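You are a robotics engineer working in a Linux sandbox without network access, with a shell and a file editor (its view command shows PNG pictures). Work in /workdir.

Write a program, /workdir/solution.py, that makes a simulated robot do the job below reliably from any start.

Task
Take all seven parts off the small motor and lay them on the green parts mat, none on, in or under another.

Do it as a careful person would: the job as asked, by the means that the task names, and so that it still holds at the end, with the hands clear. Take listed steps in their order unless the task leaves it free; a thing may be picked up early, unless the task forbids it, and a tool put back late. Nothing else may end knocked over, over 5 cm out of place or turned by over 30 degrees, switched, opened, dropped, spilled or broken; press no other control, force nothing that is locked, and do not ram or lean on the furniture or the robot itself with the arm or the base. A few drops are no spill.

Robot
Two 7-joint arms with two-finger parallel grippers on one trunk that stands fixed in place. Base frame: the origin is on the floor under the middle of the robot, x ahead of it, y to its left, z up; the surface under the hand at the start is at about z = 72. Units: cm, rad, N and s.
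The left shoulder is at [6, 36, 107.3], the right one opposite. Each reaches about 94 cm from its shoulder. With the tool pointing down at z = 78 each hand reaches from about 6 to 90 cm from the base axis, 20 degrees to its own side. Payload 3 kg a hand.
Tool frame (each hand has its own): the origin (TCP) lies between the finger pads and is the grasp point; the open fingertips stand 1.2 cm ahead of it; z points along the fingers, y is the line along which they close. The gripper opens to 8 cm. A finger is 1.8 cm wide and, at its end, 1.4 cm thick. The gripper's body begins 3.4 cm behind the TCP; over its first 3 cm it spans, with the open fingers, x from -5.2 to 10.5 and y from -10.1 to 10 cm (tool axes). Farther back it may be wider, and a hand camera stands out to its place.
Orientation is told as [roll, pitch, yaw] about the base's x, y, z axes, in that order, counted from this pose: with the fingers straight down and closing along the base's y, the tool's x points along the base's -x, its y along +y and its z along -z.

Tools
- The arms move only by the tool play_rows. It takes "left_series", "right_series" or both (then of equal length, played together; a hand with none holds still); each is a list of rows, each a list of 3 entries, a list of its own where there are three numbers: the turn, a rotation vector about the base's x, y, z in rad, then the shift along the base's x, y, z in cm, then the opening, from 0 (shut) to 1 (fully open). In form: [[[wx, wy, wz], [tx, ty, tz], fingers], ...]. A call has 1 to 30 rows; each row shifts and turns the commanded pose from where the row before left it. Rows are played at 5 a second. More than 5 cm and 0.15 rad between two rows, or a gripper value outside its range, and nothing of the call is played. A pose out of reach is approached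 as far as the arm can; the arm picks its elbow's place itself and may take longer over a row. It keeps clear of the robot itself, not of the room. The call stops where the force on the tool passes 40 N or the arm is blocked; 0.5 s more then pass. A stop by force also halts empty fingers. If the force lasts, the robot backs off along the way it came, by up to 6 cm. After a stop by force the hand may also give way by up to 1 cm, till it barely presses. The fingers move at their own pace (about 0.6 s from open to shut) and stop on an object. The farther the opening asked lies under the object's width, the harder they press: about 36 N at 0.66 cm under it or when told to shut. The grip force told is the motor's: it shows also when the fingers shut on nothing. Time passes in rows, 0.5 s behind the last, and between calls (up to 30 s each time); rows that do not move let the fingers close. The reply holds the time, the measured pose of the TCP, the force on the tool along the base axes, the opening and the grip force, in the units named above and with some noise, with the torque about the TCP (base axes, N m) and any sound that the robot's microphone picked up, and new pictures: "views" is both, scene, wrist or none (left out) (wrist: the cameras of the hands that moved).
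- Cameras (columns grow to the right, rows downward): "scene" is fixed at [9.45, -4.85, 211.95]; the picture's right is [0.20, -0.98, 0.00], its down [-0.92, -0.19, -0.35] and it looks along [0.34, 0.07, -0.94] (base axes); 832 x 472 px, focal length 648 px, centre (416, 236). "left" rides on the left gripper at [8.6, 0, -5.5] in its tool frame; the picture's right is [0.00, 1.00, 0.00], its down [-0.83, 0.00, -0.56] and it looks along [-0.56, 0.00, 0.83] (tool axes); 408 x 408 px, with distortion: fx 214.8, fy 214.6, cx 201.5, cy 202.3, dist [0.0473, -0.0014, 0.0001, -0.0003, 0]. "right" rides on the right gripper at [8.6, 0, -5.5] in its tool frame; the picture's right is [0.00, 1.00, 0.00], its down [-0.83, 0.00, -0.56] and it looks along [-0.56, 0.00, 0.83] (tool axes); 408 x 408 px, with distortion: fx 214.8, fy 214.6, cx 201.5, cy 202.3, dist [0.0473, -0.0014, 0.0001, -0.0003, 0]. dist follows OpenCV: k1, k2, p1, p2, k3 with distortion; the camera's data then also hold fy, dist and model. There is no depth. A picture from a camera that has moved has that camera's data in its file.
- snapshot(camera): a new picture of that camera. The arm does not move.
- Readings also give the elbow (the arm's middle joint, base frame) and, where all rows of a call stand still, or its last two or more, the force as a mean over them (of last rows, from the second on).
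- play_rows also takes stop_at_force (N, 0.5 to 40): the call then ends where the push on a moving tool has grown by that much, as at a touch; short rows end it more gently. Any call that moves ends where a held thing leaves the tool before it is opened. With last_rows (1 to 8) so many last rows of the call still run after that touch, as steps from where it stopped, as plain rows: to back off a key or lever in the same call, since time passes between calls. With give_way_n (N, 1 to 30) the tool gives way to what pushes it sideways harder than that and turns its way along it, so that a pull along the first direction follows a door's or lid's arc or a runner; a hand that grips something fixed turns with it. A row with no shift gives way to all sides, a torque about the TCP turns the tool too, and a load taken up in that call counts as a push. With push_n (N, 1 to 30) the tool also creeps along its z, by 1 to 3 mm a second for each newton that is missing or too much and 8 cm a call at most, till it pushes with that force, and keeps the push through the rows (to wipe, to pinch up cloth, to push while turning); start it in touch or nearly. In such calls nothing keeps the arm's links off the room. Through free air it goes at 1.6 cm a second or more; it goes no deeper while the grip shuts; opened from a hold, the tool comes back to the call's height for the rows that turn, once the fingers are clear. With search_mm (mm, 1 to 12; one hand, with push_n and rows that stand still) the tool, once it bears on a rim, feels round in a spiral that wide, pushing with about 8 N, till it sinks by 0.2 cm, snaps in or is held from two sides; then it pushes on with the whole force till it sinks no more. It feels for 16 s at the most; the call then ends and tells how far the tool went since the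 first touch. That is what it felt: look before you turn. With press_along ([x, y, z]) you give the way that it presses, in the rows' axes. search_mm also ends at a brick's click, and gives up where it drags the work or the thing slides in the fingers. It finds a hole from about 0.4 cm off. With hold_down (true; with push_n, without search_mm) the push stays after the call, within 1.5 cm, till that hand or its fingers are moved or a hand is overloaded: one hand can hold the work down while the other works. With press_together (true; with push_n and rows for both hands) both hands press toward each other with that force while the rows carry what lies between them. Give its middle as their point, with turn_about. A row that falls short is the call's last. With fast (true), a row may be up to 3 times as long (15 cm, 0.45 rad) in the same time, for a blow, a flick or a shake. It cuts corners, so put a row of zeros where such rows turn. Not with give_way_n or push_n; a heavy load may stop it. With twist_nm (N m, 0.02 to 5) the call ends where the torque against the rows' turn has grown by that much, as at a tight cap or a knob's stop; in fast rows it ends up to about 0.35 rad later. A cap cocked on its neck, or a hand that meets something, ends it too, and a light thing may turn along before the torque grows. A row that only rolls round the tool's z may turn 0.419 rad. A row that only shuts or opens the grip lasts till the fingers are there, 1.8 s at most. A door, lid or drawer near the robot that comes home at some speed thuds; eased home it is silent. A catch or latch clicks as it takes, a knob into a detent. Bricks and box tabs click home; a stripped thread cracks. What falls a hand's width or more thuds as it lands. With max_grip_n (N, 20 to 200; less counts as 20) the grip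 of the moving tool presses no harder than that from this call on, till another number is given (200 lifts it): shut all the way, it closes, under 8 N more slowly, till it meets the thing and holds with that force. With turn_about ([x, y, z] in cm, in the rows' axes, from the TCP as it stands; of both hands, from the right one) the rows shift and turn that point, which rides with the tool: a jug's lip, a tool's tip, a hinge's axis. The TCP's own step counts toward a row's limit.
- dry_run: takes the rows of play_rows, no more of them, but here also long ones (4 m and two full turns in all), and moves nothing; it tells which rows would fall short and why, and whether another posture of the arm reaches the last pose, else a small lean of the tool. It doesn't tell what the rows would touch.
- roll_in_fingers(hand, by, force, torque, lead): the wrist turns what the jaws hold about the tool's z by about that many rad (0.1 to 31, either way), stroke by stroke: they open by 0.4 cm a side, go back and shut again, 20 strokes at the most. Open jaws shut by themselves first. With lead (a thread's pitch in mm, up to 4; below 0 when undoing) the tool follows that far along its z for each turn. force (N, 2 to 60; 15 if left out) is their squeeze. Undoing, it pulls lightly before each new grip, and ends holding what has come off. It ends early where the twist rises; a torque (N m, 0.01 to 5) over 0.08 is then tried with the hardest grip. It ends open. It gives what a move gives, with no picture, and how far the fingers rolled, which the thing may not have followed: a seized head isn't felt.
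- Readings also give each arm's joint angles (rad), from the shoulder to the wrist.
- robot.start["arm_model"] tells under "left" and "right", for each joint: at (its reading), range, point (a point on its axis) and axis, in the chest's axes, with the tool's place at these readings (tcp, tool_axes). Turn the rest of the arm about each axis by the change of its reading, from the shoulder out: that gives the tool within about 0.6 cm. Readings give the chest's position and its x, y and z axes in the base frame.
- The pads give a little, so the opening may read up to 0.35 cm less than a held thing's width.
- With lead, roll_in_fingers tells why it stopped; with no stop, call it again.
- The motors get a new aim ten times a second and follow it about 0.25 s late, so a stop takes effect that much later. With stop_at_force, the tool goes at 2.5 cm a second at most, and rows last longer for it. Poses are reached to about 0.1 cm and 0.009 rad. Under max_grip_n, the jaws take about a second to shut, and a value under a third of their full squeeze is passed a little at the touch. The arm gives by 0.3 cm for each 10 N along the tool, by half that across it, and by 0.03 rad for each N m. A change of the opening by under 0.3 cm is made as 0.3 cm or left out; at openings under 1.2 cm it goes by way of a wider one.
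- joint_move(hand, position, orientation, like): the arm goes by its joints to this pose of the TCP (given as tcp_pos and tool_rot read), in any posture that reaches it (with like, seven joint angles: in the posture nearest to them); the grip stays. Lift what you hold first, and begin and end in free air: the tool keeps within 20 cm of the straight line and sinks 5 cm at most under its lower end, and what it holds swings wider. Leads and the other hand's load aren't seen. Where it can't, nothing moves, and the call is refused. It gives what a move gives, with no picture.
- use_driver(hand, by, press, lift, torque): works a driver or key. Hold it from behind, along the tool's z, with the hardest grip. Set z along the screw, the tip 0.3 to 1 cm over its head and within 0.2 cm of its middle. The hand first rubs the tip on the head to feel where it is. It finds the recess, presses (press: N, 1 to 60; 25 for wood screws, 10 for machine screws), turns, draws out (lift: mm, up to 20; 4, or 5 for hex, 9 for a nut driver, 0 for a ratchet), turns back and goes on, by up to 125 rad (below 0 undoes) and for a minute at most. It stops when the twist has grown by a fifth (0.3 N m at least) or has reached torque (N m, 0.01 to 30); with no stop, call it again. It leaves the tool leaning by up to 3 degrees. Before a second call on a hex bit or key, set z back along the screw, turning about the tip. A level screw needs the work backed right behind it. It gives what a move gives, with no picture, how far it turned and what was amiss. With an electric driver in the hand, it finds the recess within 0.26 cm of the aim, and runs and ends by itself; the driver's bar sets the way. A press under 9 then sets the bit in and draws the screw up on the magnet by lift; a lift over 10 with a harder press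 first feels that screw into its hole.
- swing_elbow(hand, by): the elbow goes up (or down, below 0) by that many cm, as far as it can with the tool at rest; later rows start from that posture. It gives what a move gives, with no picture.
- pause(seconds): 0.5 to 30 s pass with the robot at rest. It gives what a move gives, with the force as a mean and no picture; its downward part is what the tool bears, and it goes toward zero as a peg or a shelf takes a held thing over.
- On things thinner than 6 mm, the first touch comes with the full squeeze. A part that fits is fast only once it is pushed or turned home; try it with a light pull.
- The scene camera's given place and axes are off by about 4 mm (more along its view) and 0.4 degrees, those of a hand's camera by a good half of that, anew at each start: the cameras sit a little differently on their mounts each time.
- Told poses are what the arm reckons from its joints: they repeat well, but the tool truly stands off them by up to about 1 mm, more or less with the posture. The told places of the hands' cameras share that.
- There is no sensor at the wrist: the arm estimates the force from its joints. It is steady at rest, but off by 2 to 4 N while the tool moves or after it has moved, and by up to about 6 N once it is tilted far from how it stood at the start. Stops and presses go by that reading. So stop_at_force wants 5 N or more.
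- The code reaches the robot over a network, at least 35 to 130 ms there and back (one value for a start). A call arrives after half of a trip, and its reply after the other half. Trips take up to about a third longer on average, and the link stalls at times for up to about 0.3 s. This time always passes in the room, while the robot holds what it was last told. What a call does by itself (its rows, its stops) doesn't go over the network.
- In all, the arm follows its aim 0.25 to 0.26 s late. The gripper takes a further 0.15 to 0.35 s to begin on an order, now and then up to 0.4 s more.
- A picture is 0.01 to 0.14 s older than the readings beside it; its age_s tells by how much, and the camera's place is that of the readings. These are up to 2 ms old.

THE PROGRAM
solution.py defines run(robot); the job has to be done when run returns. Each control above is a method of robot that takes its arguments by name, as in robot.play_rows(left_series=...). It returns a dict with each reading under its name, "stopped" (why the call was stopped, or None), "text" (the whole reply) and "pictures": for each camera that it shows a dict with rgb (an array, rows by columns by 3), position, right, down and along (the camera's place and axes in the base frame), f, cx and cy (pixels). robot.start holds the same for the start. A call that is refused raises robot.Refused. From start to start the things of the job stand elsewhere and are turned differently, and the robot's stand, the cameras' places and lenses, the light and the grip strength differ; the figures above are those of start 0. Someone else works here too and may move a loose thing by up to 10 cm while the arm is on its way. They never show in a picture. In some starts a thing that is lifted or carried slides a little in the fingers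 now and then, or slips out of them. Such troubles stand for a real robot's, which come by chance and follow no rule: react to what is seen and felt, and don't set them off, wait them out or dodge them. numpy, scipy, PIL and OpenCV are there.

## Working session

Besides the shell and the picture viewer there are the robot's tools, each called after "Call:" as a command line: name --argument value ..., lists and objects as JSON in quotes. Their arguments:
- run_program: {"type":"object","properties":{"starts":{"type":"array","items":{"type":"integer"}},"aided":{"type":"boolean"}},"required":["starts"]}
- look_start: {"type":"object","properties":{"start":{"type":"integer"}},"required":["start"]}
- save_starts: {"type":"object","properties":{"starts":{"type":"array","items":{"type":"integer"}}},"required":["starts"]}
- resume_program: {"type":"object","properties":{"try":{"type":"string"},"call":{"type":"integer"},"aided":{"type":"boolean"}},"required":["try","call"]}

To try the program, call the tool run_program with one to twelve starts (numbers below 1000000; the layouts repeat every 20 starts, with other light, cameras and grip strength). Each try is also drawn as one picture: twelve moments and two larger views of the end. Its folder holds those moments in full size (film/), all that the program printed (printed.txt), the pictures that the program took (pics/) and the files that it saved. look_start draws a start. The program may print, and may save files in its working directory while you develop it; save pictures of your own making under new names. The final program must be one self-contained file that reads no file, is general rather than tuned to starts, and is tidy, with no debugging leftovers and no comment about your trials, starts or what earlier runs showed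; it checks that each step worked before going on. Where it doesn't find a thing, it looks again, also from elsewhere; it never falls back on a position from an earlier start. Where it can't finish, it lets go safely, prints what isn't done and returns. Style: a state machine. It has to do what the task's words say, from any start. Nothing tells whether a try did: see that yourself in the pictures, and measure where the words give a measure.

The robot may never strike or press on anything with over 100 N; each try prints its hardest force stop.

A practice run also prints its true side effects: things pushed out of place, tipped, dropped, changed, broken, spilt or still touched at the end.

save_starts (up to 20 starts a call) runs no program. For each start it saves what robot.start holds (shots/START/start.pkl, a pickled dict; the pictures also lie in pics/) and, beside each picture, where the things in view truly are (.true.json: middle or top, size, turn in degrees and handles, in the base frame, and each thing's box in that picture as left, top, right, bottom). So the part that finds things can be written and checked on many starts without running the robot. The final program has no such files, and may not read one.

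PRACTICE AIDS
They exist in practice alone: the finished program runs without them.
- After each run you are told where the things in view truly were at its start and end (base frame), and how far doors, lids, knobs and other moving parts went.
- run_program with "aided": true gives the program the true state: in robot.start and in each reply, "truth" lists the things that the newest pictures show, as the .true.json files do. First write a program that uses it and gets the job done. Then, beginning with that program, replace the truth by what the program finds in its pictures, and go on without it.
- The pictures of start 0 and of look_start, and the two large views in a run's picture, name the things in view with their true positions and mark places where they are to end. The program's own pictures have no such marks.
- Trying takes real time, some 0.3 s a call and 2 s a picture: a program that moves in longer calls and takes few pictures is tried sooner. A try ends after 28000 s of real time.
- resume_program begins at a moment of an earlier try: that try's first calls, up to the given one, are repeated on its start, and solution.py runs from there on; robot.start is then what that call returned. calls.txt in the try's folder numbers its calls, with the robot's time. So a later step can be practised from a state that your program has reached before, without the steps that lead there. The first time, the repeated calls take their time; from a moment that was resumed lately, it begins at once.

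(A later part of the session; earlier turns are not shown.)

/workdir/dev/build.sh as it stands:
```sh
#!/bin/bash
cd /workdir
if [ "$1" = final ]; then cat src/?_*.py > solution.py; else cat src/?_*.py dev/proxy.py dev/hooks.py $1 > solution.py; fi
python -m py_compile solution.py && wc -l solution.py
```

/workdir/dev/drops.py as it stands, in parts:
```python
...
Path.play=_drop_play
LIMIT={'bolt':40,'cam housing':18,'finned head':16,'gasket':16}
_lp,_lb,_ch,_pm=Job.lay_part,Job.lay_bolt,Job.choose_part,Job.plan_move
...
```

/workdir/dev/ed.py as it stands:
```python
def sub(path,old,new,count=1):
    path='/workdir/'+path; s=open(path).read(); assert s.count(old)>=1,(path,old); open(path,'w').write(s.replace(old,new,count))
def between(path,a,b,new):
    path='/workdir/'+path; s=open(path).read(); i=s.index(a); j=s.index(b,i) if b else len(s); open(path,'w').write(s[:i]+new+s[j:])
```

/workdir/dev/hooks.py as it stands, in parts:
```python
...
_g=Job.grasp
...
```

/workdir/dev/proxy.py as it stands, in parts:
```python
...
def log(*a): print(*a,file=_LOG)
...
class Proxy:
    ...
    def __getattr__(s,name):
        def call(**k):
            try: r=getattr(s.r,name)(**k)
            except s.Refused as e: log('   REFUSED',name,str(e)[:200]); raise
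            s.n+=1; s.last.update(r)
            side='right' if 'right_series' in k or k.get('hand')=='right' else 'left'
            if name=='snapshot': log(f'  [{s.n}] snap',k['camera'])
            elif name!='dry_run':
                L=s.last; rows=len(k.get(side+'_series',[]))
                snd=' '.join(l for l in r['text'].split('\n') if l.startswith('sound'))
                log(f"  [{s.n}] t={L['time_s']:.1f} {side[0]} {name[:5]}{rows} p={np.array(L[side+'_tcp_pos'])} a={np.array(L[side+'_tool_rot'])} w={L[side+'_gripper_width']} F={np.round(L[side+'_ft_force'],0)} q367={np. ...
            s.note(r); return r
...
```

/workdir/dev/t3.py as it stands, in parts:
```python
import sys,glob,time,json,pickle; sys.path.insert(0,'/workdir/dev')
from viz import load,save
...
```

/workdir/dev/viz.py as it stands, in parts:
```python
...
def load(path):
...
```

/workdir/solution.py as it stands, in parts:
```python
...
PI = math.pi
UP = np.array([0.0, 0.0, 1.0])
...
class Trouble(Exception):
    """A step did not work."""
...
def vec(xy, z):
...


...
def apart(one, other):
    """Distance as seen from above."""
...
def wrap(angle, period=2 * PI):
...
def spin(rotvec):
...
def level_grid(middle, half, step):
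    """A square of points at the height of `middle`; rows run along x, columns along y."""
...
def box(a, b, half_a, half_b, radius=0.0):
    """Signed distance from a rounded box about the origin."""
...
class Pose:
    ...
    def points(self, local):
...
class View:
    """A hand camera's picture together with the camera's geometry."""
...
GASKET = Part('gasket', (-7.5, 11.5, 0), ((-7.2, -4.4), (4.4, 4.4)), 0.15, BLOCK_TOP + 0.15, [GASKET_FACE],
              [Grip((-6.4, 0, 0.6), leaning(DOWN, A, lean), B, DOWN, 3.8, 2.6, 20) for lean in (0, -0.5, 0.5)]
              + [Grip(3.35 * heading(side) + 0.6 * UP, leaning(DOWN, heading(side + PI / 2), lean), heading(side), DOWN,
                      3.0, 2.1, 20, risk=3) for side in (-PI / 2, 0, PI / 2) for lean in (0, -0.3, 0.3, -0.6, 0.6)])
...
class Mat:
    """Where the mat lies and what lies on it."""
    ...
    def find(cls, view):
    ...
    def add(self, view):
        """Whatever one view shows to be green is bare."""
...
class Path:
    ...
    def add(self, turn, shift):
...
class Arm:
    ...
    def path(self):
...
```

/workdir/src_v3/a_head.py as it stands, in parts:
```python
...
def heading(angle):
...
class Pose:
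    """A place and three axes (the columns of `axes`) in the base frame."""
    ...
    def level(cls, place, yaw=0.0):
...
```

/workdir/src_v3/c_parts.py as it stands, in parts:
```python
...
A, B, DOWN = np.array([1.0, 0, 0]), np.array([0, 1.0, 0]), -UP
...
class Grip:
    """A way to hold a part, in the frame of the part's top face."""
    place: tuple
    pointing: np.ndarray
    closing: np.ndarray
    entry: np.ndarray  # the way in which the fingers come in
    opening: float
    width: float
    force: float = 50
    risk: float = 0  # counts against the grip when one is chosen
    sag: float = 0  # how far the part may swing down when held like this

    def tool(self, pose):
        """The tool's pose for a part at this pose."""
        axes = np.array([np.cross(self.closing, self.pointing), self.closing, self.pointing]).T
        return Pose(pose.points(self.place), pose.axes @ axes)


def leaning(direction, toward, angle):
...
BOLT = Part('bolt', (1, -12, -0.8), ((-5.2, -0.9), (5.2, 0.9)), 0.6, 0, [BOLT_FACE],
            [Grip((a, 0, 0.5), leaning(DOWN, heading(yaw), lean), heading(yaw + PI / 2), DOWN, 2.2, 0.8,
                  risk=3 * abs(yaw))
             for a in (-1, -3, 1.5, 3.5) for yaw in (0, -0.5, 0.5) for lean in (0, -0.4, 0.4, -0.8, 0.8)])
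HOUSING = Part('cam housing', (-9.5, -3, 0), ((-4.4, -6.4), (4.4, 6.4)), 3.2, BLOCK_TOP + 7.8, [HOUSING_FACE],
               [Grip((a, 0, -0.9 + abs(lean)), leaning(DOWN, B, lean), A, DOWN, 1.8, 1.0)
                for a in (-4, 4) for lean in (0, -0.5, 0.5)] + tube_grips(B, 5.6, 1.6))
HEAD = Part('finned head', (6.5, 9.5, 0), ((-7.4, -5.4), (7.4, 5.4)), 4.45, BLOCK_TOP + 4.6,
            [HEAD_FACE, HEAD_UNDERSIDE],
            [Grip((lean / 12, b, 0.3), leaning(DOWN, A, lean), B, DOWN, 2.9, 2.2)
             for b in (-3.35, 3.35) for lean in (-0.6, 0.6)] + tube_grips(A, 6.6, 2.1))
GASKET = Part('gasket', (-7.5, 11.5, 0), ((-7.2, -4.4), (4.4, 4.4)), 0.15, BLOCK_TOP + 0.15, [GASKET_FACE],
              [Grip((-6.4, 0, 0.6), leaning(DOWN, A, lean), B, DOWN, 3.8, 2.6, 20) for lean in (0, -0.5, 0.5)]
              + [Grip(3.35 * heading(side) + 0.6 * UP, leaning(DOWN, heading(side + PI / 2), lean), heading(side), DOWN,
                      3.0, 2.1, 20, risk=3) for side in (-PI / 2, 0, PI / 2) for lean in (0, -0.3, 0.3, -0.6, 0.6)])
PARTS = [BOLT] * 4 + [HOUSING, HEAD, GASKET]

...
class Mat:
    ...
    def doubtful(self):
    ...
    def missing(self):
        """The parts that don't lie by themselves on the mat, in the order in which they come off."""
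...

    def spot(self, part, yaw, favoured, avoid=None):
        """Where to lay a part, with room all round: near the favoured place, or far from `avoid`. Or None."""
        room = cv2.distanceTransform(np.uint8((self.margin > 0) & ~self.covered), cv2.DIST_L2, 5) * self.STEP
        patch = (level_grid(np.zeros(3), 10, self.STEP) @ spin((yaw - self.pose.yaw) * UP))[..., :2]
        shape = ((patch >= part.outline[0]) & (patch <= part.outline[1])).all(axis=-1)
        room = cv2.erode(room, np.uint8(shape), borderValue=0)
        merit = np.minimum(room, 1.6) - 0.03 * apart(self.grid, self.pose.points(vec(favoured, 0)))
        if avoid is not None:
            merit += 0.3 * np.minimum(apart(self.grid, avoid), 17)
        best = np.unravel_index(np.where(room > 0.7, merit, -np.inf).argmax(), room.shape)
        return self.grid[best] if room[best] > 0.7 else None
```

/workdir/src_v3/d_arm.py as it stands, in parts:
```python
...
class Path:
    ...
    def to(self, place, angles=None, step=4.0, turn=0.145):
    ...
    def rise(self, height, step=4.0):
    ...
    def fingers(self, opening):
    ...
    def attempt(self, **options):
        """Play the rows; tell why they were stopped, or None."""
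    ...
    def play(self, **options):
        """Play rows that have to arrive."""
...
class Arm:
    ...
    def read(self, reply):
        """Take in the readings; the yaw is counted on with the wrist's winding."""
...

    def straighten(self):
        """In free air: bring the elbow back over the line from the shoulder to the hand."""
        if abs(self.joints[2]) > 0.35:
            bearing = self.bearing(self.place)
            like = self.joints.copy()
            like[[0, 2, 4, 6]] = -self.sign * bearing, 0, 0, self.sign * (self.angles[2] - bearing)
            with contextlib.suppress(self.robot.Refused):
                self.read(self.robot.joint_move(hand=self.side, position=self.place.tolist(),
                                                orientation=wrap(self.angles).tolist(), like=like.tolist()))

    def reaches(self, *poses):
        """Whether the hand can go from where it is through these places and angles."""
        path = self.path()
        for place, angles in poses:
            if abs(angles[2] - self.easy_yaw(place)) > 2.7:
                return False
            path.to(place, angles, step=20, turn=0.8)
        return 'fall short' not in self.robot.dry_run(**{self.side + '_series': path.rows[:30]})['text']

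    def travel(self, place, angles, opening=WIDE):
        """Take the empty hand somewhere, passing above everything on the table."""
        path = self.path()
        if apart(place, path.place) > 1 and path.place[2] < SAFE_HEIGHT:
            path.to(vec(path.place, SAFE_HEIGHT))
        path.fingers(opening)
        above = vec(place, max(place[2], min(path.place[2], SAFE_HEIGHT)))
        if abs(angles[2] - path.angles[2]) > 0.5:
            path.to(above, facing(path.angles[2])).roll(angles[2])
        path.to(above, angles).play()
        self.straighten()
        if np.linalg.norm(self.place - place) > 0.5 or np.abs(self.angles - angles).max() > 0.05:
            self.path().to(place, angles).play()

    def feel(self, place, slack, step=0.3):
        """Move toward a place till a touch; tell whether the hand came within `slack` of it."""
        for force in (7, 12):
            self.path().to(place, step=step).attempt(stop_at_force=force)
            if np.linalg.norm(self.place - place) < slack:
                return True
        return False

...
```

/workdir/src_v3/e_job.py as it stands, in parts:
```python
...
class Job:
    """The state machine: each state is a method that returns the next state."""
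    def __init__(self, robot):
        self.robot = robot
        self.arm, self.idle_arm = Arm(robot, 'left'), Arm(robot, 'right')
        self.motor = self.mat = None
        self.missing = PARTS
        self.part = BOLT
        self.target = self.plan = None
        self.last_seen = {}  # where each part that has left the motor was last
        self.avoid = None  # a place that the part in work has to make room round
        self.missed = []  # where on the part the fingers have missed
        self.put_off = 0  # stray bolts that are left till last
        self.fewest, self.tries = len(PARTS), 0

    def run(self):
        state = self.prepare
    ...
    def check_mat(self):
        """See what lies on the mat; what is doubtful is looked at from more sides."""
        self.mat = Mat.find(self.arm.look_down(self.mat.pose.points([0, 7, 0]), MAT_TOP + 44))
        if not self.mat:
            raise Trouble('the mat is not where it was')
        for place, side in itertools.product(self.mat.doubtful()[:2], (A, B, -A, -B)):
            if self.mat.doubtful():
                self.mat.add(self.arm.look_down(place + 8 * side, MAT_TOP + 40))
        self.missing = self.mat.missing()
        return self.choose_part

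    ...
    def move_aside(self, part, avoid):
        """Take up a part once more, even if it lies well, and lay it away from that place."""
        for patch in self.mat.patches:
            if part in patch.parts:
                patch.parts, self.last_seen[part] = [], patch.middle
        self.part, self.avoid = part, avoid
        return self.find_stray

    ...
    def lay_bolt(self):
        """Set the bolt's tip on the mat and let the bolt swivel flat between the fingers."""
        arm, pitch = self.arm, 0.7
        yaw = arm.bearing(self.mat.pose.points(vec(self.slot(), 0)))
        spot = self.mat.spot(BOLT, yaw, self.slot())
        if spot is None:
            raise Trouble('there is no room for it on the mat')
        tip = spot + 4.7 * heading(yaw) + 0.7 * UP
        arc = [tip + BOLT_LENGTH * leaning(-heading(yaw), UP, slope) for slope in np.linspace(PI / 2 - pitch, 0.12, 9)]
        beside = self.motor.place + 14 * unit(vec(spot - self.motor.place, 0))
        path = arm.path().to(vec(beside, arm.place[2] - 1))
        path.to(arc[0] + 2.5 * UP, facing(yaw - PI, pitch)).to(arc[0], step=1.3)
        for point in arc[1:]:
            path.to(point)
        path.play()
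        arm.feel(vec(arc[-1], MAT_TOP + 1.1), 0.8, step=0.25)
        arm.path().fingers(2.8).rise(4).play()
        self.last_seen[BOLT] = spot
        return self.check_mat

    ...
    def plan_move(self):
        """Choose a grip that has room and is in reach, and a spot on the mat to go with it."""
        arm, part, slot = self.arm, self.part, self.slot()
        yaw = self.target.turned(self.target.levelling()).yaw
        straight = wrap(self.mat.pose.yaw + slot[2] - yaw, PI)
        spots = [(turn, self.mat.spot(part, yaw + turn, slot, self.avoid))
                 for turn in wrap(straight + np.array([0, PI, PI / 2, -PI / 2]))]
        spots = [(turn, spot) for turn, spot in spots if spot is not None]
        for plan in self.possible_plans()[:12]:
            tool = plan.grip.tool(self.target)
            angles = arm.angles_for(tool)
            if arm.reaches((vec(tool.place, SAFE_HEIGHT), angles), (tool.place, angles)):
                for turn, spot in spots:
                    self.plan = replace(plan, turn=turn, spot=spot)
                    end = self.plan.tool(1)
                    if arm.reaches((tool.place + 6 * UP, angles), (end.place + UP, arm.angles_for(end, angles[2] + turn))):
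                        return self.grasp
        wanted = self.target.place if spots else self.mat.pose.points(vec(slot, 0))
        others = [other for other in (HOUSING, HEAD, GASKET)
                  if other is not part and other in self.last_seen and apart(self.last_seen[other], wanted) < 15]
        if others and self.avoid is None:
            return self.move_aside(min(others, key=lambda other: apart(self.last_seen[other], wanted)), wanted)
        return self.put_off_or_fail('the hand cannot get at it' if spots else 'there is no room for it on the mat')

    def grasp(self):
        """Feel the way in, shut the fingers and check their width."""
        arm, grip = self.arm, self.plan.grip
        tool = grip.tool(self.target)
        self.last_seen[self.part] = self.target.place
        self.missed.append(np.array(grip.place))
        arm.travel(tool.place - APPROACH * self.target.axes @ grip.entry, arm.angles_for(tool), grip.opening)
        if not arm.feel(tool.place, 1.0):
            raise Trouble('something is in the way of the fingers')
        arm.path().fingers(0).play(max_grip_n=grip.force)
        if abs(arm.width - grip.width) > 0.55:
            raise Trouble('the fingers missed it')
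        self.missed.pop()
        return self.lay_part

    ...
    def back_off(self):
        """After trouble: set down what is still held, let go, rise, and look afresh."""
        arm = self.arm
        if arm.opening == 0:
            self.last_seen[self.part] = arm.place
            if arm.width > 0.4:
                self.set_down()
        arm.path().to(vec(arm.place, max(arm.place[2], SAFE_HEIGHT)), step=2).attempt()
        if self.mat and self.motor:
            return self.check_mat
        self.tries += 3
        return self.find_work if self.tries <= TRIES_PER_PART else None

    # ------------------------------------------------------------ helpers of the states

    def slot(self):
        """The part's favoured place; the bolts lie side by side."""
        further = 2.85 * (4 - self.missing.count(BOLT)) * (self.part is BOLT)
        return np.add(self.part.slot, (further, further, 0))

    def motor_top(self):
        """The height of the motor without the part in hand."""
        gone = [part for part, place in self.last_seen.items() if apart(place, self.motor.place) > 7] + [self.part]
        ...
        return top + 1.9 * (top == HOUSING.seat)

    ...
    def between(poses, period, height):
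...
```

```bash
cd /workdir; python - <<'E'
import pickle,glob,json
for s in range(20):
    try:
        t=json.load(open(glob.glob(f'shots/{s}/pics/*scene.true.json')[0] if glob.glob(f'shots/{s}/pics/*scene.true.json') else glob.glob(f'shots/{s}/*scene.true.json')[0]))
    except Exception as e: print(s,e); continue
    t=t['things'] if isinstance(t,dict) else t
    print(s,[(o['name'][:6],o.get('centre',o.get('top'))[:2]) for o in t if o['name'][:5] in('green','short','leafl','tee s')])
d=pickle.load(open('shots/9/start.pkl','rb'))
print(d['left_joint angles'],d['left_tcp_pos']); print(json.dumps(d['arm_model']['left']))
E
```

```text
0 [('green ', [56.6, -15.5]), ('short ', [58.6, 17.0]), ('tee so', [55.6, 38.0]), ('leafle', [83.5, 28.7])]
1 [('green ', [61.6, -15.5]), ('short ', [63.6, 17.0]), ('tee so', [60.6, 38.0])]
2 [('green ', [46.6, -10.5]), ('short ', [48.6, 22.0]), ('tee so', [45.6, 43.0]), ('leafle', [76.7, 14.0])]
3 [('green ', [51.6, -10.5]), ('short ', [53.6, 22.0]), ('tee so', [50.6, 43.0])]
4 [('green ', [46.6, -15.5]), ('short ', [48.6, 17.0]), ('tee so', [45.6, 38.0]), ('leafle', [72.7, 23.1])]
5 [('green ', [46.6, -10.5]), ('short ', [48.6, 22.0]), ('tee so', [45.6, 43.0]), ('leafle', [73.9, 25.1])]
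6 [('green ', [46.6, -10.5]), ('short ', [48.6, 22.0]), ('tee so', [45.6, 43.0]), ('leafle', [72.4, 30.6])]
7 [('green ', [51.6, -15.5]), ('short ', [53.6, 17.0]), ('tee so', [50.6, 38.0])]
8 [('green ', [56.6, -20.5]), ('short ', [58.6, 12.0]), ('tee so', [55.6, 33.0]), ('leafle', [85.4, 18.2])]
9 [('green ', [41.6, -15.5]), ('short ', [43.6, 17.0]), ('tee so', [40.6, 38.0]), ('leafle', [73.2, 19.4])]
10 [('green ', [46.6, -25.5]), ('short ', [48.6, 7.0]), ('tee so', [45.6, 28.0]), ('leafle', [74.5, 12.5])]
11 [('green ', [51.6, -10.5]), ('short ', [53.6, 22.0]), ('tee so', [50.6, 43.0]), ('leafle', [82.8, 13.0])]
12 [('green ', [56.6, -15.5]), ('short ', [58.6, 17.0]), ('tee so', [55.6, 38.0])]
13 [('green ', [56.6, -15.5]), ('short ', [58.6, 17.0]), ('tee so', [55.6, 38.0]), ('leafle', [79.3, 26.4])]
14 [('green ', [46.6, -20.5]), ('short ', [48.6, 12.0]), ('tee so', [45.6, 33.0]), ('leafle', [74.9, 0.2])]
15 [('green ', [56.6, -10.5]), ('short ', [58.6, 22.0]), ('tee so', [55.6, 43.0]), ('leafle', [89.1, 14.6])]
16 [('green ', [51.6, -10.5]), ('short ', [53.6, 22.0]), ('tee so', [50.6, 43.0]), ('leafle', [79.3, 28.4])]
17 [('green ', [56.6, -10.5]), ('short ', [58.6, 22.0]), ('tee so', [55.6, 43.0])]
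18 [('green ', [46.6, -10.5]), ('short ', [48.6, 22.0]), ('tee so', [45.6, 43.0]), ('leafle', [71.9, 17.1])]
19 [('green ', [56.6, -20.5]), ('short ', [58.6, 12.0]), ('tee so', [55.6, 33.0]), ('leafle', [87.9, 3.0])]
[-0.199, -0.265, 0.04, 2.419, 0.012, 0.99, -0.168] [50.53, 43.02, 105.05]
{"at": [-0.19827, -0.26599, 0.03997, 2.4185, 0.01257, 0.98908, -0.16738], "range": [[-2.86234, 2.86234], [-1.72788, 1.72788], [-2.86234, 2.86234], [0.10472, 3.03687], [-2.86234, 2.86234], [-0.57596, 3.12414], [-3.64774, 2.07694]], "point": [[6.0, 36.0, 0.0], [6.0, 36.0, 0.0], [-2.14, 34.36, 30.49], [5.72, 35.61, 32.66], [41.84, 41.58, 18.44], [41.84, 41.58, 18.44], [50.52, 43.04, 7.74]], "axis": [[0.0, 0.0, -1.0], [-0.197, 0.9804, 0.0], [0.2577, 0.0518, -0.9649], [-0.1591, 0.9872, 0.0105], [-0.8238, -0.1386, 0.5497], [-0.1659, 0.9861, 0.0], [0.0003, 0.0001, 1.0]], "slides": [false, false, false, false, false, false, false], "tcp": [50.51, 43.04, -2.26], "tool_axes": [[-1.0, 0.0007, 0.0003], [0.0007, 1.0, -0.0001], [-0.0003, -0.0001, -1.0]]}
```

```bash
cd /workdir; for d in runs/024_start3[0-9] runs/027_start*; do echo -n "${d#runs/} "; grep -A4 '^== lay_bolt' $d/log.txt | grep -v TRUE | grep ' play_2 ' | sed -E 's/.*q367=(\[[^]]*\]).*/\1/' | tr -s ' ' | tr '\n' ' '; echo; done
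```

```text
024_start32 [-0.08 -0.19 -2.72] [-0.1 -0.16 -2.42] 
024_start33 [-0.09 -0.15 -2.34] [-0.07 -0.19 -2.73] [-0.1 -0.17 -2.41] 
024_start34 [-0.27 -0.26 -2.17] 
024_start35 [-0.23 -0.29 -2.44] [-0.2 -0.29 -2.55] 
024_start36 [-0.48 -0.44 -2.22] 
024_start37 [-0.28 -0.3 -2.38] [-0.19 -0.29 -2.56] 
024_start38 [-0.55 -0.5 -2.21] 
024_start39 [ 0.07 -0.02 -2.53] [ 0.04 -0.04 -2.5 ] [-0. -0.08 -2.78] [ 0.04 -0.06 -2.56] 
027_start52 [-0.07 -0.18 -2.74] 
027_start53 [-0.1 -0.16 -2.35] [-0.09 -0.19 -2.71] [-0.1 -0.17 -2.46] 
027_start54 [-0.14 -0.23 -2.55] [-0.18 -0.24 -2.39] [-0.29 -0.28 -2.18] 
027_start55 [-0.24 -0.29 -2.47] [-0.24 -0.29 -2.4 ] 
027_start56 [-0.42 -0.4 -2.23] [-0.4 -0.39 -2.3 ] [-0.32 -0.38 -2.47] 
027_start57 [-0.21 -0.28 -2.48] [-0.16 -0.27 -2.65] 
027_start58 [-0.55 -0.51 -2.22] [-0.4 -0.47 -2.48] [-0.58 -0.53 -2.18] 
027_start59 [ 0.08 -0.02 -2.46] [ 0.04 -0.06 -2.6 ] [ 0.03 -0.06 -2.59] 
027_start60 [-0.06 -0.18 -2.74] [-0.1 -0.17 -2.38] 
027_start61 [ 0.03 -0.06 -2.52] [ 0.01 -0.07 -2.69] 
027_start62 [-0.53 -0.49 -2.22] [-0.54 -0.5 -2.24] [-0.2 -0.45 -2.8 ] [-0.57 -0.53 -2.19] 
027_start63 [-0.22 -0.37 -2.68] [-0.46 -0.42 -2.2 ] [-0.45 -0.41 -2.24] [-0.3 -0.39 -2.52] 
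```

```bash
cd /workdir; cat > /tmp/r2.py <<'E'
import sys; sys.path[:0]=['/workdir','/workdir/dev']
from solution import *
import viz
np.set_printoptions(precision=1,suppress=True,linewidth=200)
for grp in (['223','225','227'],['279','281','283','286','289']):
    ps=[viz.load(f'runs/028_start111/pics/{n}_left') for n in grp]
    m=Mat.find(View(ps[0]))
    for p in ps[1:]: m.add(View(p))
    print([( [q.name for q in p.parts],p.middle,round(p.mask.sum()*.04)) for p in m.patches])
    room0 = cv2.distanceTransform(np.uint8((m.margin > 0) & ~m.covered), cv2.DIST_L2, 5) * m.STEP
    for true in (0,1):
        out=[]
        for yaw in np.arange(24)*PI/12:
            patch = (level_grid(np.zeros(3), 10, .2) @ spin((yaw - m.pose.yaw) * UP))[..., :2]
            a,b=patch[...,0],patch[...,1]
            shape = np.minimum(box(a, b, 4.4, 4.4, 0.9), box(a + 5.2, b, 2.0, 1.3, 0.3))<=0 if true else ((patch >= GASKET.outline[0]) & (patch <= GASKET.outline[1])).all(axis=-1)
            out.append(cv2.erode(room0, np.uint8(shape), borderValue=0).max())
        print(np.array(out))
E
python /tmp/r2.py; sed -n '168,186p' runs/028_start111/calls.txt | tr '\n' ';'
```

```text
[(['bolt'], array([ 60.2, -13.9,  72.4]), 8), (['bolt'], array([ 57.3, -16.9,  72.4]), 9), (['bolt'], array([ 51.8, -22.7,  72.4]), 9), (['bolt'], array([ 54.6, -19.7,  72.4]), 9), (['cam housing'], array([ 40.9, -14.4,  72.4]), 106), (['finned head'], array([50.5,  0.4, 72.4]), 146)]
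[0.  0.  0.  0.  0.  0.3 0.4 0.  0.  0.  0.  0.  0.  0.  0.  0.  0.  0.2 0.6 0.  0.  0.  0.  0. ]
[0.6 0.3 0.3 0.  0.2 0.4 0.6 0.3 0.4 0.6 0.3 0.  0.  0.  0.  0.6 0.7 0.7 0.6 0.3 0.  0.  0.  0.2]
[(['bolt'], array([ 60.2, -13.9,  72.4]), 8), (['bolt'], array([ 57.4, -17. ,  72.4]), 8), (['bolt'], array([ 51.7, -22.6,  72.4]), 9), (['bolt'], array([ 54.6, -19.8,  72.4]), 9), (['cam housing'], array([ 40.9, -16.7,  72.4]), 106), (['finned head'], array([50.5,  0. , 72.4]), 133)]
[0.  0.  0.  0.  0.  0.4 0.6 0.  0.  0.  0.  0.  0.  0.  0.  0.  0.  0.3 0.8 0.  0.  0.  0.  0. ]
[0.6 0.2 0.3 0.  0.2 0.4 0.8 0.2 0.4 0.6 0.3 0.  0.  0.  0.  0.6 0.7 0.7 0.8 0.2 0.  0.  0.  0.2]
168 464.2 s play_rows;169 465.0 s play_rows;170 465.1 s snapshot;171 467.9 s play_rows;172 467.9 s snapshot;173 468.2 s dry_run;174 468.3 s dry_run;175 473.2 s play_rows;176 474.6 s play_rows;177 477.8 s play_rows;178 479.0 s play_rows;179 481.1 s play_rows;180 482.7 s play_rows;181 485.5 s play_rows;182 486.7 s joint_move;183 486.8 s snapshot;184 488.2 s play_rows;185 488.3 s snapshot;186 489.7 s play_rows;
```

```bash
cd /workdir; cat > /tmp/ed1.py <<'E'
import sys; sys.path.insert(0,'/workdir/dev')
from ed import *
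between('src/d_arm.py','    def straighten(self):','    def reaches(self','''    def is_at(self, place, angles):
        return np.linalg.norm(self.place - place) < 0.5 and np.abs(self.angles - angles).max() < 0.05

    def straighten(self, place, angles):
        """In free air: go by the joints if the rows fell short, swung the elbow out or turned the wrist over."""
        if abs(self.joints[2]) > 0.35 or abs(self.joints[4]) > PI / 2 or not self.is_at(place, angles):
            bearing = self.bearing(place)
            like = [-self.sign * bearing, self.joints[1], 0, self.joints[3], 0, abs(self.joints[5]),
                    self.sign * (angles[2] - bearing)]
            with contextlib.suppress(self.robot.Refused):
                self.read(self.robot.joint_move(hand=self.side, position=place.tolist(),
                                                orientation=wrap(angles).tolist(), like=np.array(like).tolist()))

''')
between('src/d_arm.py','        path.to(above, angles).play()','    def feel(self','''        stopped = path.to(above, angles).attempt()
        if not stopped:
            self.straighten(above, angles)
        if stopped or np.linalg.norm(self.place - above) > 1:
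            raise Trouble(stopped or 'the hand fell short')
        if not self.is_at(place, angles):
            self.path().to(place, angles).play()

''')
sub('src/e_job.py','''        arm, pitch = self.arm, 0.7
        yaw = arm.bearing(self.mat.pose.points(vec(self.slot(), 0)))
''','''        arm, favoured = self.arm, self.mat.pose.points(vec(self.slot(), 0))
        yaw = arm.bearing(favoured)
        pitch = np.interp(apart(favoured, arm.shoulder), (72, 84), (0.45, 0.7))  # spares the wrist's range
''')
sub('src/e_job.py','''        arm.path().fingers(2.8).rise(4).play()
''','''        arm.path().fingers(2.8).rise(4).play()
''')
sub('src/e_job.py','''        self.fewest, self.tries = len(PARTS), 0
''','''        self.fewest, self.tries = len(PARTS), 0
        self.blind = 0  # troubles since the mat was last seen
''')
sub('src/e_job.py','''        self.missing = self.mat.missing()
''','''        self.missing, self.blind = self.mat.missing(), 0
        self.last_seen.update({part: patch.middle for patch in self.mat.patches
                               for part in patch.parts if part is not BOLT})
''')
sub('src/e_job.py','''                patch.parts, self.last_seen[part] = [], patch.middle
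''','''                patch.parts = []
''')
between('src/e_job.py','''        if self.mat and self.motor:
            return self.check_mat''','''    # ------------------------------------------------------------ helpers''','''        self.blind += 1
        if self.blind > 3:
            return None
        return self.check_mat if self.mat and self.motor else self.find_work

''')
sub('src/e_job.py','''        spots = [(turn, self.mat.spot(part, yaw + turn, slot, self.avoid))
                 for turn in wrap(straight + np.array([0, PI, PI / 2, -PI / 2]))]
''','''        spots = [(turn, self.mat.spot(part, yaw + turn, slot, self.avoid, gap))
                 for gap in (0.7, 0.45) for turn in wrap(straight + np.array([0, PI, PI / 2, -PI / 2]))]
''')
sub('src/c_parts.py','''    def spot(self, part, yaw, favoured, avoid=None):
        """Where to lay a part, with room all round:''','''    def spot(self, part, yaw, favoured, avoid=None, gap=0.7):
        """Where to lay a part, with that gap all round:''')
sub('src/c_parts.py','room > 0.7, merit','room > gap, merit')
sub('src/c_parts.py','room[best] > 0.7','room[best] > gap')
sub('dev/proxy.py',"            s.n+=1; s.last.update(r)\n","            s.n+=1; s.last.update(r)\n            if s.n>2500: raise SystemError('too many calls')\n")
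sub('dev/proxy.py',"q367={np.array(L[side+'_joint angles'])[[2,5,6]]}","q3567={np.array(L[side+'_joint angles'])[[2,4,5,6]]}")
E
python /tmp/ed1.py; dev/build.sh final; grep -n "self.mat = Mat.find" -A3 solution.py
```

```text
1056 solution.py
736:        self.mat = Mat.find(self.arm.look_down(self.mat.pose.points([0, 7, 0]), MAT_TOP + 44))
737-        if not self.mat:
738-            raise Trouble('the mat is not where it was')
739-        for place, side in itertools.product(self.mat.doubtful()[:2], (A, B, -A, -B)):
```

Call:
run_program --starts '[109,129,118]'

```text
start 109: the program ran to its end; ended at 517 s after 204 calls; force stops 2, the hardest at 40 N; side effects: none; picture: runs/029_start109/film.png
truly, at the start (base frame, cm): green parts mat top [41.6, -15.5, 72.4], turned -90.0 degrees; copper head gasket middle [42.2, 17.0, 80.1], turned -90.0 degrees; finned head middle [43.6, 17.0, 82.4], turned -90.0 degrees; short cam housing middle [43.6, 17.0, 86.2], turned -90.0 degrees; black head bolt middle [40.4, 20.2, 84.0], turned -90.0 degrees; black head bolt middle [40.4, 13.8, 84.0], turned -90.0 degrees; black head bolt middle [46.8, 20.2, 84.0], turned -90.0 degrees; black head bolt middle [46.8, 13.8, 84.0], turned -90.0 degrees; tee socket wrench middle [40.6, 38.0, 78.0], turned 0.0 degrees; leaflet middle [73.2, 19.5, 85.3], turned -92.0 degrees
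truly, at the end (base frame, cm): green parts mat top [41.6, -15.5, 72.4], turned -90.0 degrees; copper head gasket middle [32.6, -4.2, 72.5], turned -90.0 degrees; finned head middle [48.0, -6.0, 74.6], turned -90.0 degrees; short cam housing middle [31.9, -18.5, 74.0], turned -90.0 degrees; black head bolt middle [48.3, -22.1, 73.0], turned 40.0 degrees; black head bolt middle [42.6, -27.9, 73.0], turned 32.0 degrees; black head bolt middle [51.1, -19.2, 73.0], turned 42.0 degrees; black head bolt middle [45.5, -24.8, 73.0], turned 37.0 degrees
All seven parts lie apart on the mat.

start 129: the program ran to its end; ended at 514 s after 200 calls; force stops 1, the hardest at 40 N; side effects: none; picture: runs/029_start129/film.png
truly, at the start (base frame, cm): green parts mat top [41.6, -15.5, 72.4], turned -90.0 degrees; finned head middle [43.6, 17.0, 82.4], turned -90.0 degrees; short cam housing middle [43.6, 17.0, 86.2], turned -90.0 degrees; black head bolt middle [40.4, 20.2, 84.0], turned -90.0 degrees; black head bolt middle [40.4, 13.8, 84.0], turned -90.0 degrees; black head bolt middle [46.8, 20.2, 84.0], turned -90.0 degrees; black head bolt middle [46.8, 13.8, 84.0], turned -90.0 degrees; tee socket wrench middle [40.6, 38.0, 78.0], turned 0.0 degrees; leaflet middle [73.2, 19.4, 85.3], turned -92.0 degrees
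truly, at the end (base frame, cm): green parts mat top [41.6, -15.5, 72.4], turned -90.0 degrees; copper head gasket middle [32.8, -4.2, 72.5], turned -90.0 degrees; finned head middle [48.2, -5.9, 74.6], turned -90.0 degrees; short cam housing middle [31.9, -18.5, 74.0], turned -90.0 degrees; black head bolt middle [48.1, -22.0, 73.0], turned 39.0 degrees; black head bolt middle [42.8, -27.6, 73.0], turned 35.0 degrees; black head bolt middle [51.3, -19.1, 73.0], turned 44.0 degrees; black head bolt middle [45.5, -24.8, 73.0], turned 37.0 degrees
All seven parts lie apart on the mat.

start 118: the program ran to its end; ended at 526 s after 202 calls; force stops 0; side effects: none; picture: runs/029_start118/film.png
truly, at the start (base frame, cm): green parts mat top [46.6, -10.5, 72.4], turned -90.0 degrees; copper head gasket middle [47.2, 22.0, 80.1], turned -90.0 degrees; finned head middle [48.6, 22.0, 82.4], turned -90.0 degrees; short cam housing middle [48.6, 22.0, 86.2], turned -90.0 degrees; black head bolt middle [45.4, 25.2, 84.0], turned -90.0 degrees; black head bolt middle [45.4, 18.8, 84.0], turned -90.0 degrees; black head bolt middle [51.8, 25.2, 84.0], turned -90.0 degrees; black head bolt middle [51.8, 18.8, 84.0], turned -90.0 degrees; tee socket wrench middle [45.6, 43.0, 78.0], turned 0.0 degrees; leaflet middle [71.9, 17.1, 85.3], turned -76.0 degrees
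truly, at the end (base frame, cm): green parts mat top [46.6, -10.5, 72.4], turned -90.0 degrees; copper head gasket middle [37.8, 0.8, 72.5], turned -90.0 degrees; finned head middle [53.1, -1.0, 74.6], turned -90.0 degrees; short cam housing middle [36.8, -13.8, 74.0], turned -90.0 degrees; black head bolt middle [53.3, -17.0, 73.0], turned 47.0 degrees; black head bolt middle [47.8, -22.6, 73.0], turned 39.0 degrees; black head bolt middle [56.2, -14.0, 73.0], turned 48.0 degrees; black head bolt middle [50.5, -19.8, 73.0], turned 42.0 degrees
All seven parts lie apart on the mat.
```

```bash
cd /workdir; cp solution.py /tmp/final_029.py; rm -rf src_v3; cp -r src src_v3; ls dev/*.py | tr '\n' ' '; cat dev/brief.sh dev/gl.sh; grep -l "motor\b.*resume\|RESUME" dev/*.py; sed -n '150,184p' runs/028_start111/calls.txt | tr '\n' ';'
```

```text
dev/drops.py dev/e1.py dev/e10.py dev/e11.py dev/e12.py dev/e13.py dev/e14.py dev/e15.py dev/e16.py dev/e17.py dev/e2.py dev/e3.py dev/e4.py dev/e5.py dev/e6.py dev/e7.py dev/e8.py dev/e9.py dev/ed.py dev/hooks.py dev/hs.py dev/lib0.py dev/lib1.py dev/lib2.py dev/mont.py dev/proxy.py dev/t1.py dev/t2.py dev/t3.py dev/viz.py dev/x1.py #!/bin/bash
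# from the first trouble on
awk '/TROUBLE|CASE/{f=1} f' $1 | grep -v "^  \[.*\] \(snap\|t=\)\|   TRUE [a-z]" | grep -v "== \(check_mat\|plan_move\|grasp\|back_off\|find_part\|put_off\|lay_part\)\|    match\|possible_plans [1-9]" | sed "s/('bolt', [^)]*)/b/g; s/ yaw 0.0 tilt 0 \[/ [/; s/ [0-9.]*s$//; s/missing \[[^]]*\]/mat/; s/draw_//; s/  */ /g; s/'//g" | uniq | cut -c1-${2:-170}
#!/bin/bash
# gasket grasps: plan, last feel, shut, next
for f in "$@"; do echo "## $f"; awk '/CASE gasket/{f=1} f' $f | awk '/PLAN/{plan=$0; getline; if($0~/grasp gasket/){print substr(plan,9,85)}; next} /^  \[.*t=/{pp=p; p=$0} /== lay_part|TROUBLE the fingers missed/{print "     " substr(pp,index(pp,"p=")) ; print "     " substr(p,index(p,"p=")); if($0~/missed/) print "     MISSED"} /TROUBLE.*left the tool/{print "     LEFT " substr($0,23,7)}' | sed 's/a=\[[^]]*\]//; s/q367=[^]]*]//; s/STOP=stopped in row \([0-9]*\).*/STOP \1/; s/  */ /g' | paste -sd' ' | sed 's/ \[\( \?-\?[0-9.]* \+-\?[0-9.]* \+0.6 \?\)\] w/\n[\1] w/g'; done
150 433.3 s joint_move;151 433.5 s snapshot;152 436.5 s play_rows;153 436.6 s snapshot;154 439.4 s play_rows;155 439.4 s snapshot;156 439.7 s dry_run;157 439.8 s dry_run;158 443.2 s play_rows;159 444.2 s play_rows;160 447.2 s play_rows;161 448.3 s play_rows;162 452.5 s play_rows;163 454.7 s play_rows;164 455.9 s play_rows;165 456.9 s play_rows;166 461.6 s play_rows;167 461.7 s snapshot;168 464.2 s play_rows;169 465.0 s play_rows;170 465.1 s snapshot;171 467.9 s play_rows;172 467.9 s snapshot;173 468.2 s dry_run;174 468.3 s dry_run;175 473.2 s play_rows;176 474.6 s play_rows;177 477.8 s play_rows;178 479.0 s play_rows;179 481.1 s play_rows;180 482.7 s play_rows;181 485.5 s play_rows;182 486.7 s joint_move;183 486.8 s snapshot;184 488.2 s play_rows;
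```

```bash
cd /workdir; cat > /tmp/res1.py <<'E'
def run(robot):
    try:
        J=Job(Proxy(robot)); J.motor=Pose.level([53.6,22,HOUSING.seat],0)
        J.prepare=lambda: J.find_work
        J.part=HEAD; J.last_seen={BOLT:np.array([55,-20,72.4]),HEAD:J.arm.place}
        J.run()
    except Exception: log(_tb.format_exc()); raise
E
dev/build.sh /tmp/res1.py
```

```text
1130 solution.py
```

Call:
resume_program --try "028_start111" --call 180 --aided true

```text
start 111: the program ran to its end; ended at 705 s after 112 calls; force stops 0; side effects: none; picture: runs/030_start111/film.png
truly, at the start (base frame, cm): green parts mat top [51.6, -10.5, 72.4], turned -90.0 degrees; copper head gasket middle [52.2, 22.0, 80.1], turned -90.0 degrees; finned head middle [53.6, 22.0, 82.4], turned -90.0 degrees; short cam housing middle [53.6, 22.0, 86.2], turned -90.0 degrees; black head bolt middle [50.4, 25.2, 84.0], turned -90.0 degrees; black head bolt middle [50.4, 18.8, 84.0], turned -90.0 degrees; black head bolt middle [56.8, 25.2, 84.0], turned -90.0 degrees; black head bolt middle [56.8, 18.8, 84.0], turned -90.0 degrees; tee socket wrench middle [50.6, 43.0, 78.0], turned 0.0 degrees; leaflet middle [82.8, 13.0, 85.3], turned -94.0 degrees
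truly, at the end (base frame, cm): green parts mat top [51.6, -10.5, 72.4], turned -90.0 degrees; copper head gasket middle [42.4, 0.8, 72.5], turned -91.0 degrees; finned head middle [57.8, -1.2, 74.6], turned 90.0 degrees; short cam housing middle [41.5, -13.7, 74.0], turned -90.0 degrees; black head bolt middle [58.0, -17.2, 73.0], turned 48.0 degrees; black head bolt middle [52.4, -22.9, 73.0], turned 43.0 degrees; black head bolt middle [60.9, -14.2, 73.0], turned 52.0 degrees; black head bolt middle [55.2, -20.0, 73.0], turned 45.0 degrees
All seven parts lie apart on the mat.
```

```bash
cd /workdir; grep -v "snap\|TRUE\|    match" runs/030_start111/log.txt | sed "s/('bolt', [^)]*)/b/g; s/  */ /g" | awk '/^ \[/{ if(keep>0){print; keep--}; next} {print; keep=($0~/PLAN|== grasp|== lay_part/)?5:0}' | cut -c1-190
```

```text
== find_work finned head
== check_mat finned head
 missing [ 51.32 -10.63 72.4 ] yaw 0.0 tilt 0 [b, b, b, b, ('housing', [40.9, -14.4], 106), ('head', [50.5, 0.4], 145)] 0.0s
== find_part gasket
== plan_move gasket
 possible_plans 36 0.0s
== move_aside gasket
== find_stray finned head
 sweep draw_head 0.00 None 15.5s
 sweep draw_head_underside 0.85 [50.8 0.83 77.55] yaw 64.3 tilt 6 [0.83 0.87 0.83 0.75] 10.1s
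 sweep draw_head 0.45 [49.65 0.74 76.75] yaw 174.5 tilt 13 [0.32 0.44 0.46 0.35] 5.8s
 sweep draw_head_underside 0.85 [50.75 0.81 76.79] yaw 64.4 tilt 1 [0.81 0.85 0.85 0.84] 4.1s
== plan_move finned head
 possible_plans 9 0.1s
 PLAN [ 6.6 0. -1.7] w 3.0 place [44.77 3.67 74.11] angles [-0. 0.01 -0.45] lev 0.01 spot [58.52 -3.83] turn 0.45
== grasp finned head
 [49] t=563.0 l play_12 p=[44.82 3.66 97.01] a=[-0.01 0.01 -0.45] w=4.39 F=[ 1. -1. 0.] q3567=[-0.28 0.02 0.8 0.23] 
 [50] t=564.8 l play_5 p=[44.82 3.67 77.55] a=[ 0. 0.01 -0.44] w=4.39 F=[-1. -0. -1.] q3567=[-0.22 0.29 0.36 0.04] 
 [51] t=567.7 l play_12 p=[44.85 3.68 74.13] a=[ 0. 0.01 -0.45] w=4.39 F=[ 0. -1. 0.] q3567=[-0.17 0.32 0.3 0.01] 
 [52] t=569.6 l play_1 p=[44.83 3.68 74.14] a=[ 0. 0.01 -0.45] w=2.99 F=[-1. -1. 2.] q3567=[-0.17 0.32 0.29 0.01] 
== lay_part finned head
 [53] t=572.0 l play_9 p=[51.88 -3.86 79.77] a=[ 0. -0.01 -0. ] w=2.99 F=[-2. 1. 0.] q3567=[-0.33 0.34 0.57 0.49] 
 [54] t=574.7 l play_22 p=[51.92 -3.81 77.25] a=[0. 0. 0.01] w=2.99 F=[ 1. 1. -5.] q3567=[-0.3 0.36 0.56 0.48] STOP=stopped in row 10 (left hand): the force on the tool changed by as much as
 [55] t=578.2 l play_14 p=[51.83 -3.89 74.28] a=[ 0. -0.01 0. ] w=2.99 F=[-3. 0. -1.] q3567=[-0.27 0.38 0.49 0.47] STOP=stopped in row 14 (left hand): the force on the tool changed by as muc
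 [56] t=580.2 l play_1 p=[51.84 -3.86 74.27] a=[ 0. -0.01 -0. ] w=3.91 F=[ 0. -1. 1.] q3567=[-0.27 0.38 0.49 0.47] 
 [57] t=581.2 l play_2 p=[51.91 -3.8 78.26] a=[0. 0. 0.] w=3.91 F=[ 2. -1. 0.] q3567=[-0.3 0.35 0.57 0.49] 
== check_mat finned head
 missing [ 51.19 -10.58 72.4 ] yaw 0.4 tilt 0 [b, b, b, ('housing', [40.9, -14.3], 109), ('head', [59.1, -4.7], 175)] 0.0s
== move_aside finned head
== find_stray finned head
 sweep draw_head 0.00 None 15.0s
 sweep draw_head_underside 0.86 [58.85 -3.89 77.45] yaw 89.7 tilt 7 [0.7 0.85 0.87 0.74] 10.2s
 sweep draw_head 0.00 None 5.9s
 sweep draw_head_underside 0.84 [58.71 -3.85 76.8 ] yaw 89.9 tilt 1 [0.82 0.85 0.83 0.81] 4.3s
== plan_move finned head
 possible_plans 10 0.1s
 PLAN [ 6.6 0. -1.7] w 3.0 place [52.08 -3.82 74.13] angles [ 0.01 0.01 -0. ] lev 0.01 spot [57.52 -1.13] turn 0.01
== grasp finned head
 [83] t=651.1 l play_18 p=[52.08 -3.87 96.97] a=[0.01 0.02 0. ] w=4.39 F=[ 1. -0. -0.] q3567=[-0.44 0.18 0.93 0.59] 
 [84] t=652.6 l joint0 p=[52.15 -3.81 97.02] a=[0.01 0.01 0. ] w=4.39 F=[-1. 1. 0.] q3567=[ 0.01 -0. 0.92 0.71] 
 [85] t=654.2 l play_5 p=[52.12 -3.92 77.65] a=[0.01 0.02 0. ] w=4.39 F=[ 1. -0. 1.] q3567=[ 0.02 -0.01 0.55 0.72] 
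 [86] t=657.1 l play_12 p=[52.09 -3.78 74.11] a=[0.01 0.01 0. ] w=4.39 F=[2. 0. 1.] q3567=[ 0.01 -0.01 0.5 0.72] 
 [87] t=658.3 l play_1 p=[52.07 -3.8 74.11] a=[ 0.01 0.01 -0. ] w=2.99 F=[1. 0. 1.] q3567=[ 0.01 -0.01 0.5 0.72] 
== lay_part finned head
 [88] t=660.1 l play_6 p=[50.79 -1.31 80.01] a=[ 0. -0.01 0. ] w=2.99 F=[-5. -2. 1.] q3567=[ 0. -0.02 0.5 0.72] 
 [89] t=661.8 l play_23 p=[50.94 -1.23 78.97] a=[ 0. -0.01 0.01] w=2.99 F=[ 1. 0. -6.] q3567=[ 0. -0.02 0.48 0.72] STOP=stopped in row 6 (left hand): the force on the tool changed by as much
 [90] t=666.4 l play_19 p=[50.9 -1.16 74.22] a=[ 0. -0.01 0. ] w=2.99 F=[ 0. -0. -4.] q3567=[ 0. -0.02 0.41 0.71] STOP=stopped in row 19 (left hand): the force on the tool changed by as much
 [91] t=667.9 l play_1 p=[50.9 -1.16 74.11] a=[ 0. -0.01 0. ] w=3.91 F=[ 0. 0. -0.] q3567=[ 0. -0.02 0.41 0.71] 
 [92] t=668.8 l play_2 p=[50.94 -1.12 78.18] a=[ 0. -0. 0.] w=3.91 F=[-1. -0. -2.] q3567=[ 0.01 -0.02 0.48 0.71] 
== check_mat finned head
 missing [ 51.29 -10.61 72.4 ] yaw 0.0 tilt 0 [b, b, b, b, ('housing', [40.9, -14.3], 108), ('head', [58.1, -1.2], 163)] 0.0s
== find_part gasket
== plan_move gasket
 possible_plans 36 0.0s
 PLAN [-6.4 0. 0.6] w 2.6 place [47.22 22.24 80.75] angles [ 0. 0. -0.01] lev 0.00 spot [43.89 0.79] turn 0.01
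== grasp gasket
 [103] t=685.4 l play_8 p=[47.2 22.25 96.98] a=[-0. -0. -0.01] w=3.81 F=[ 1. 0. -0.] q3567=[-0.04 -0.01 0.76 0.31] 
 [104] t=686.8 l play_4 p=[47.22 22.24 84.36] a=[-0. 0. -0.] w=3.81 F=[-0. -1. 1.] q3567=[-0.03 0.02 0.39 0.3 ] 
 [105] t=690.0 l play_13 p=[47.28 22.3 80.68] a=[-0. 0. -0.] w=3.81 F=[-0. -1. -1.] q3567=[-0.02 0.03 0.29 0.29] 
 [106] t=691.4 l play_1 p=[47.29 22.3 80.68] a=[-0. 0. -0.] w=2.55 F=[-0. -1. -1.] q3567=[-0.02 0.03 0.29 0.29] 
== lay_part gasket
 [107] t=694.8 l play_14 p=[37.5 0.81 75.2 ] a=[ 0. 0. -0.] w=2.55 F=[-0. 0. -0.] q3567=[ 0.06 -0.13 0.23 0.93] 
 [108] t=697.1 l play_7 p=[37.52 0.79 73.63] a=[ 0. 0. -0.] w=2.55 F=[ 1. 1. -0.] q3567=[ 0.05 -0.13 0.2 0.94] STOP=stopped in row 7 (left hand): the force on the tool changed by as much as 
 [109] t=698.6 l play_1 p=[37.52 0.79 73.63] a=[ 0. 0. -0.] w=3.43 F=[ 0. 0. -1.] q3567=[ 0.05 -0.13 0.2 0.94] 
 [110] t=699.6 l play_2 p=[37.46 0.84 77.64] a=[ 0. 0. -0.] w=3.43 F=[ 2. -1. 0.] q3567=[ 0.08 -0.11 0.28 0.92] 
== check_mat gasket
 missing [ 51.23 -10.54 72.4 ] yaw 0.0 tilt 0 [b, b, b, b, ('gasket', [43.0, 0.6], 86), ('housing', [40.9, -14.3], 107), ('head', [58.1, -1.2], 163)] 0.0s
```

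```bash
cd /workdir; cat > /tmp/ed2.py <<'E'
import sys; sys.path.insert(0,'/workdir/dev')
from ed import *
sub('src/e_job.py','''        for place, side in itertools.product(self.mat.doubtful()[:2], (A, B, -A, -B)):
            if self.mat.doubtful():
''','''        for place, side in itertools.product(self.unclear()[:2], (A, B, -A, -B)):
            if self.unclear():
''')
sub('src/e_job.py','''    def motor_top(self):''','''    def unclear(self):
        """The doubtful places on the mat, and that of the last part if it may be hiding another."""
        hidden = Counter(self.mat.missing()) - Counter(self.missing)
        return self.mat.doubtful() + ([self.last_seen.get(self.part, self.mat.pose.place)] if hidden else [])

    def motor_top(self):''')
sub('src/e_job.py','''        arm.path().fingers(0).play(max_grip_n=grip.force)
''','''        arm.path().rise(-grip.press).fingers(0).play(max_grip_n=grip.force)
''')
sub('src/c_parts.py','''    sag: float = 0  # how far the part may swing down when held like this
''','''    sag: float = 0  # how far the part may swing down when held like this
    press: float = 0  # how far the fingertips are pressed on after they touch what the part lies on
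''')
between('src/c_parts.py',"              [Grip((-6.4, 0, 0.6)","PARTS = [BOLT]","""              [Grip((-6.4, 0, 0.6), leaning(DOWN, A, lean), B, DOWN, 3.8, 2.6, 20, press=0.25)
               for lean in (0, -0.5, 0.5)]
              + [Grip(3.35 * heading(side) + 0.6 * UP, leaning(DOWN, heading(side + PI / 2), lean), heading(side),
                      DOWN, 3.0, 2.1, 20, risk=3, press=0.25)
                 for side in (-PI / 2, 0, PI / 2) for lean in (0, -0.3, 0.3, -0.6, 0.6)])
""")
E
python /tmp/ed2.py; sed -i "s/LIMIT={'bolt':40,'cam housing':18,'finned head':16,'gasket':16}/LIMIT={'bolt':40,'cam housing':18,'finned head':16,'gasket':22}/" dev/drops.py; dev/mk.sh 1 0 0 1 7
```

```text
1170 solution.py
```

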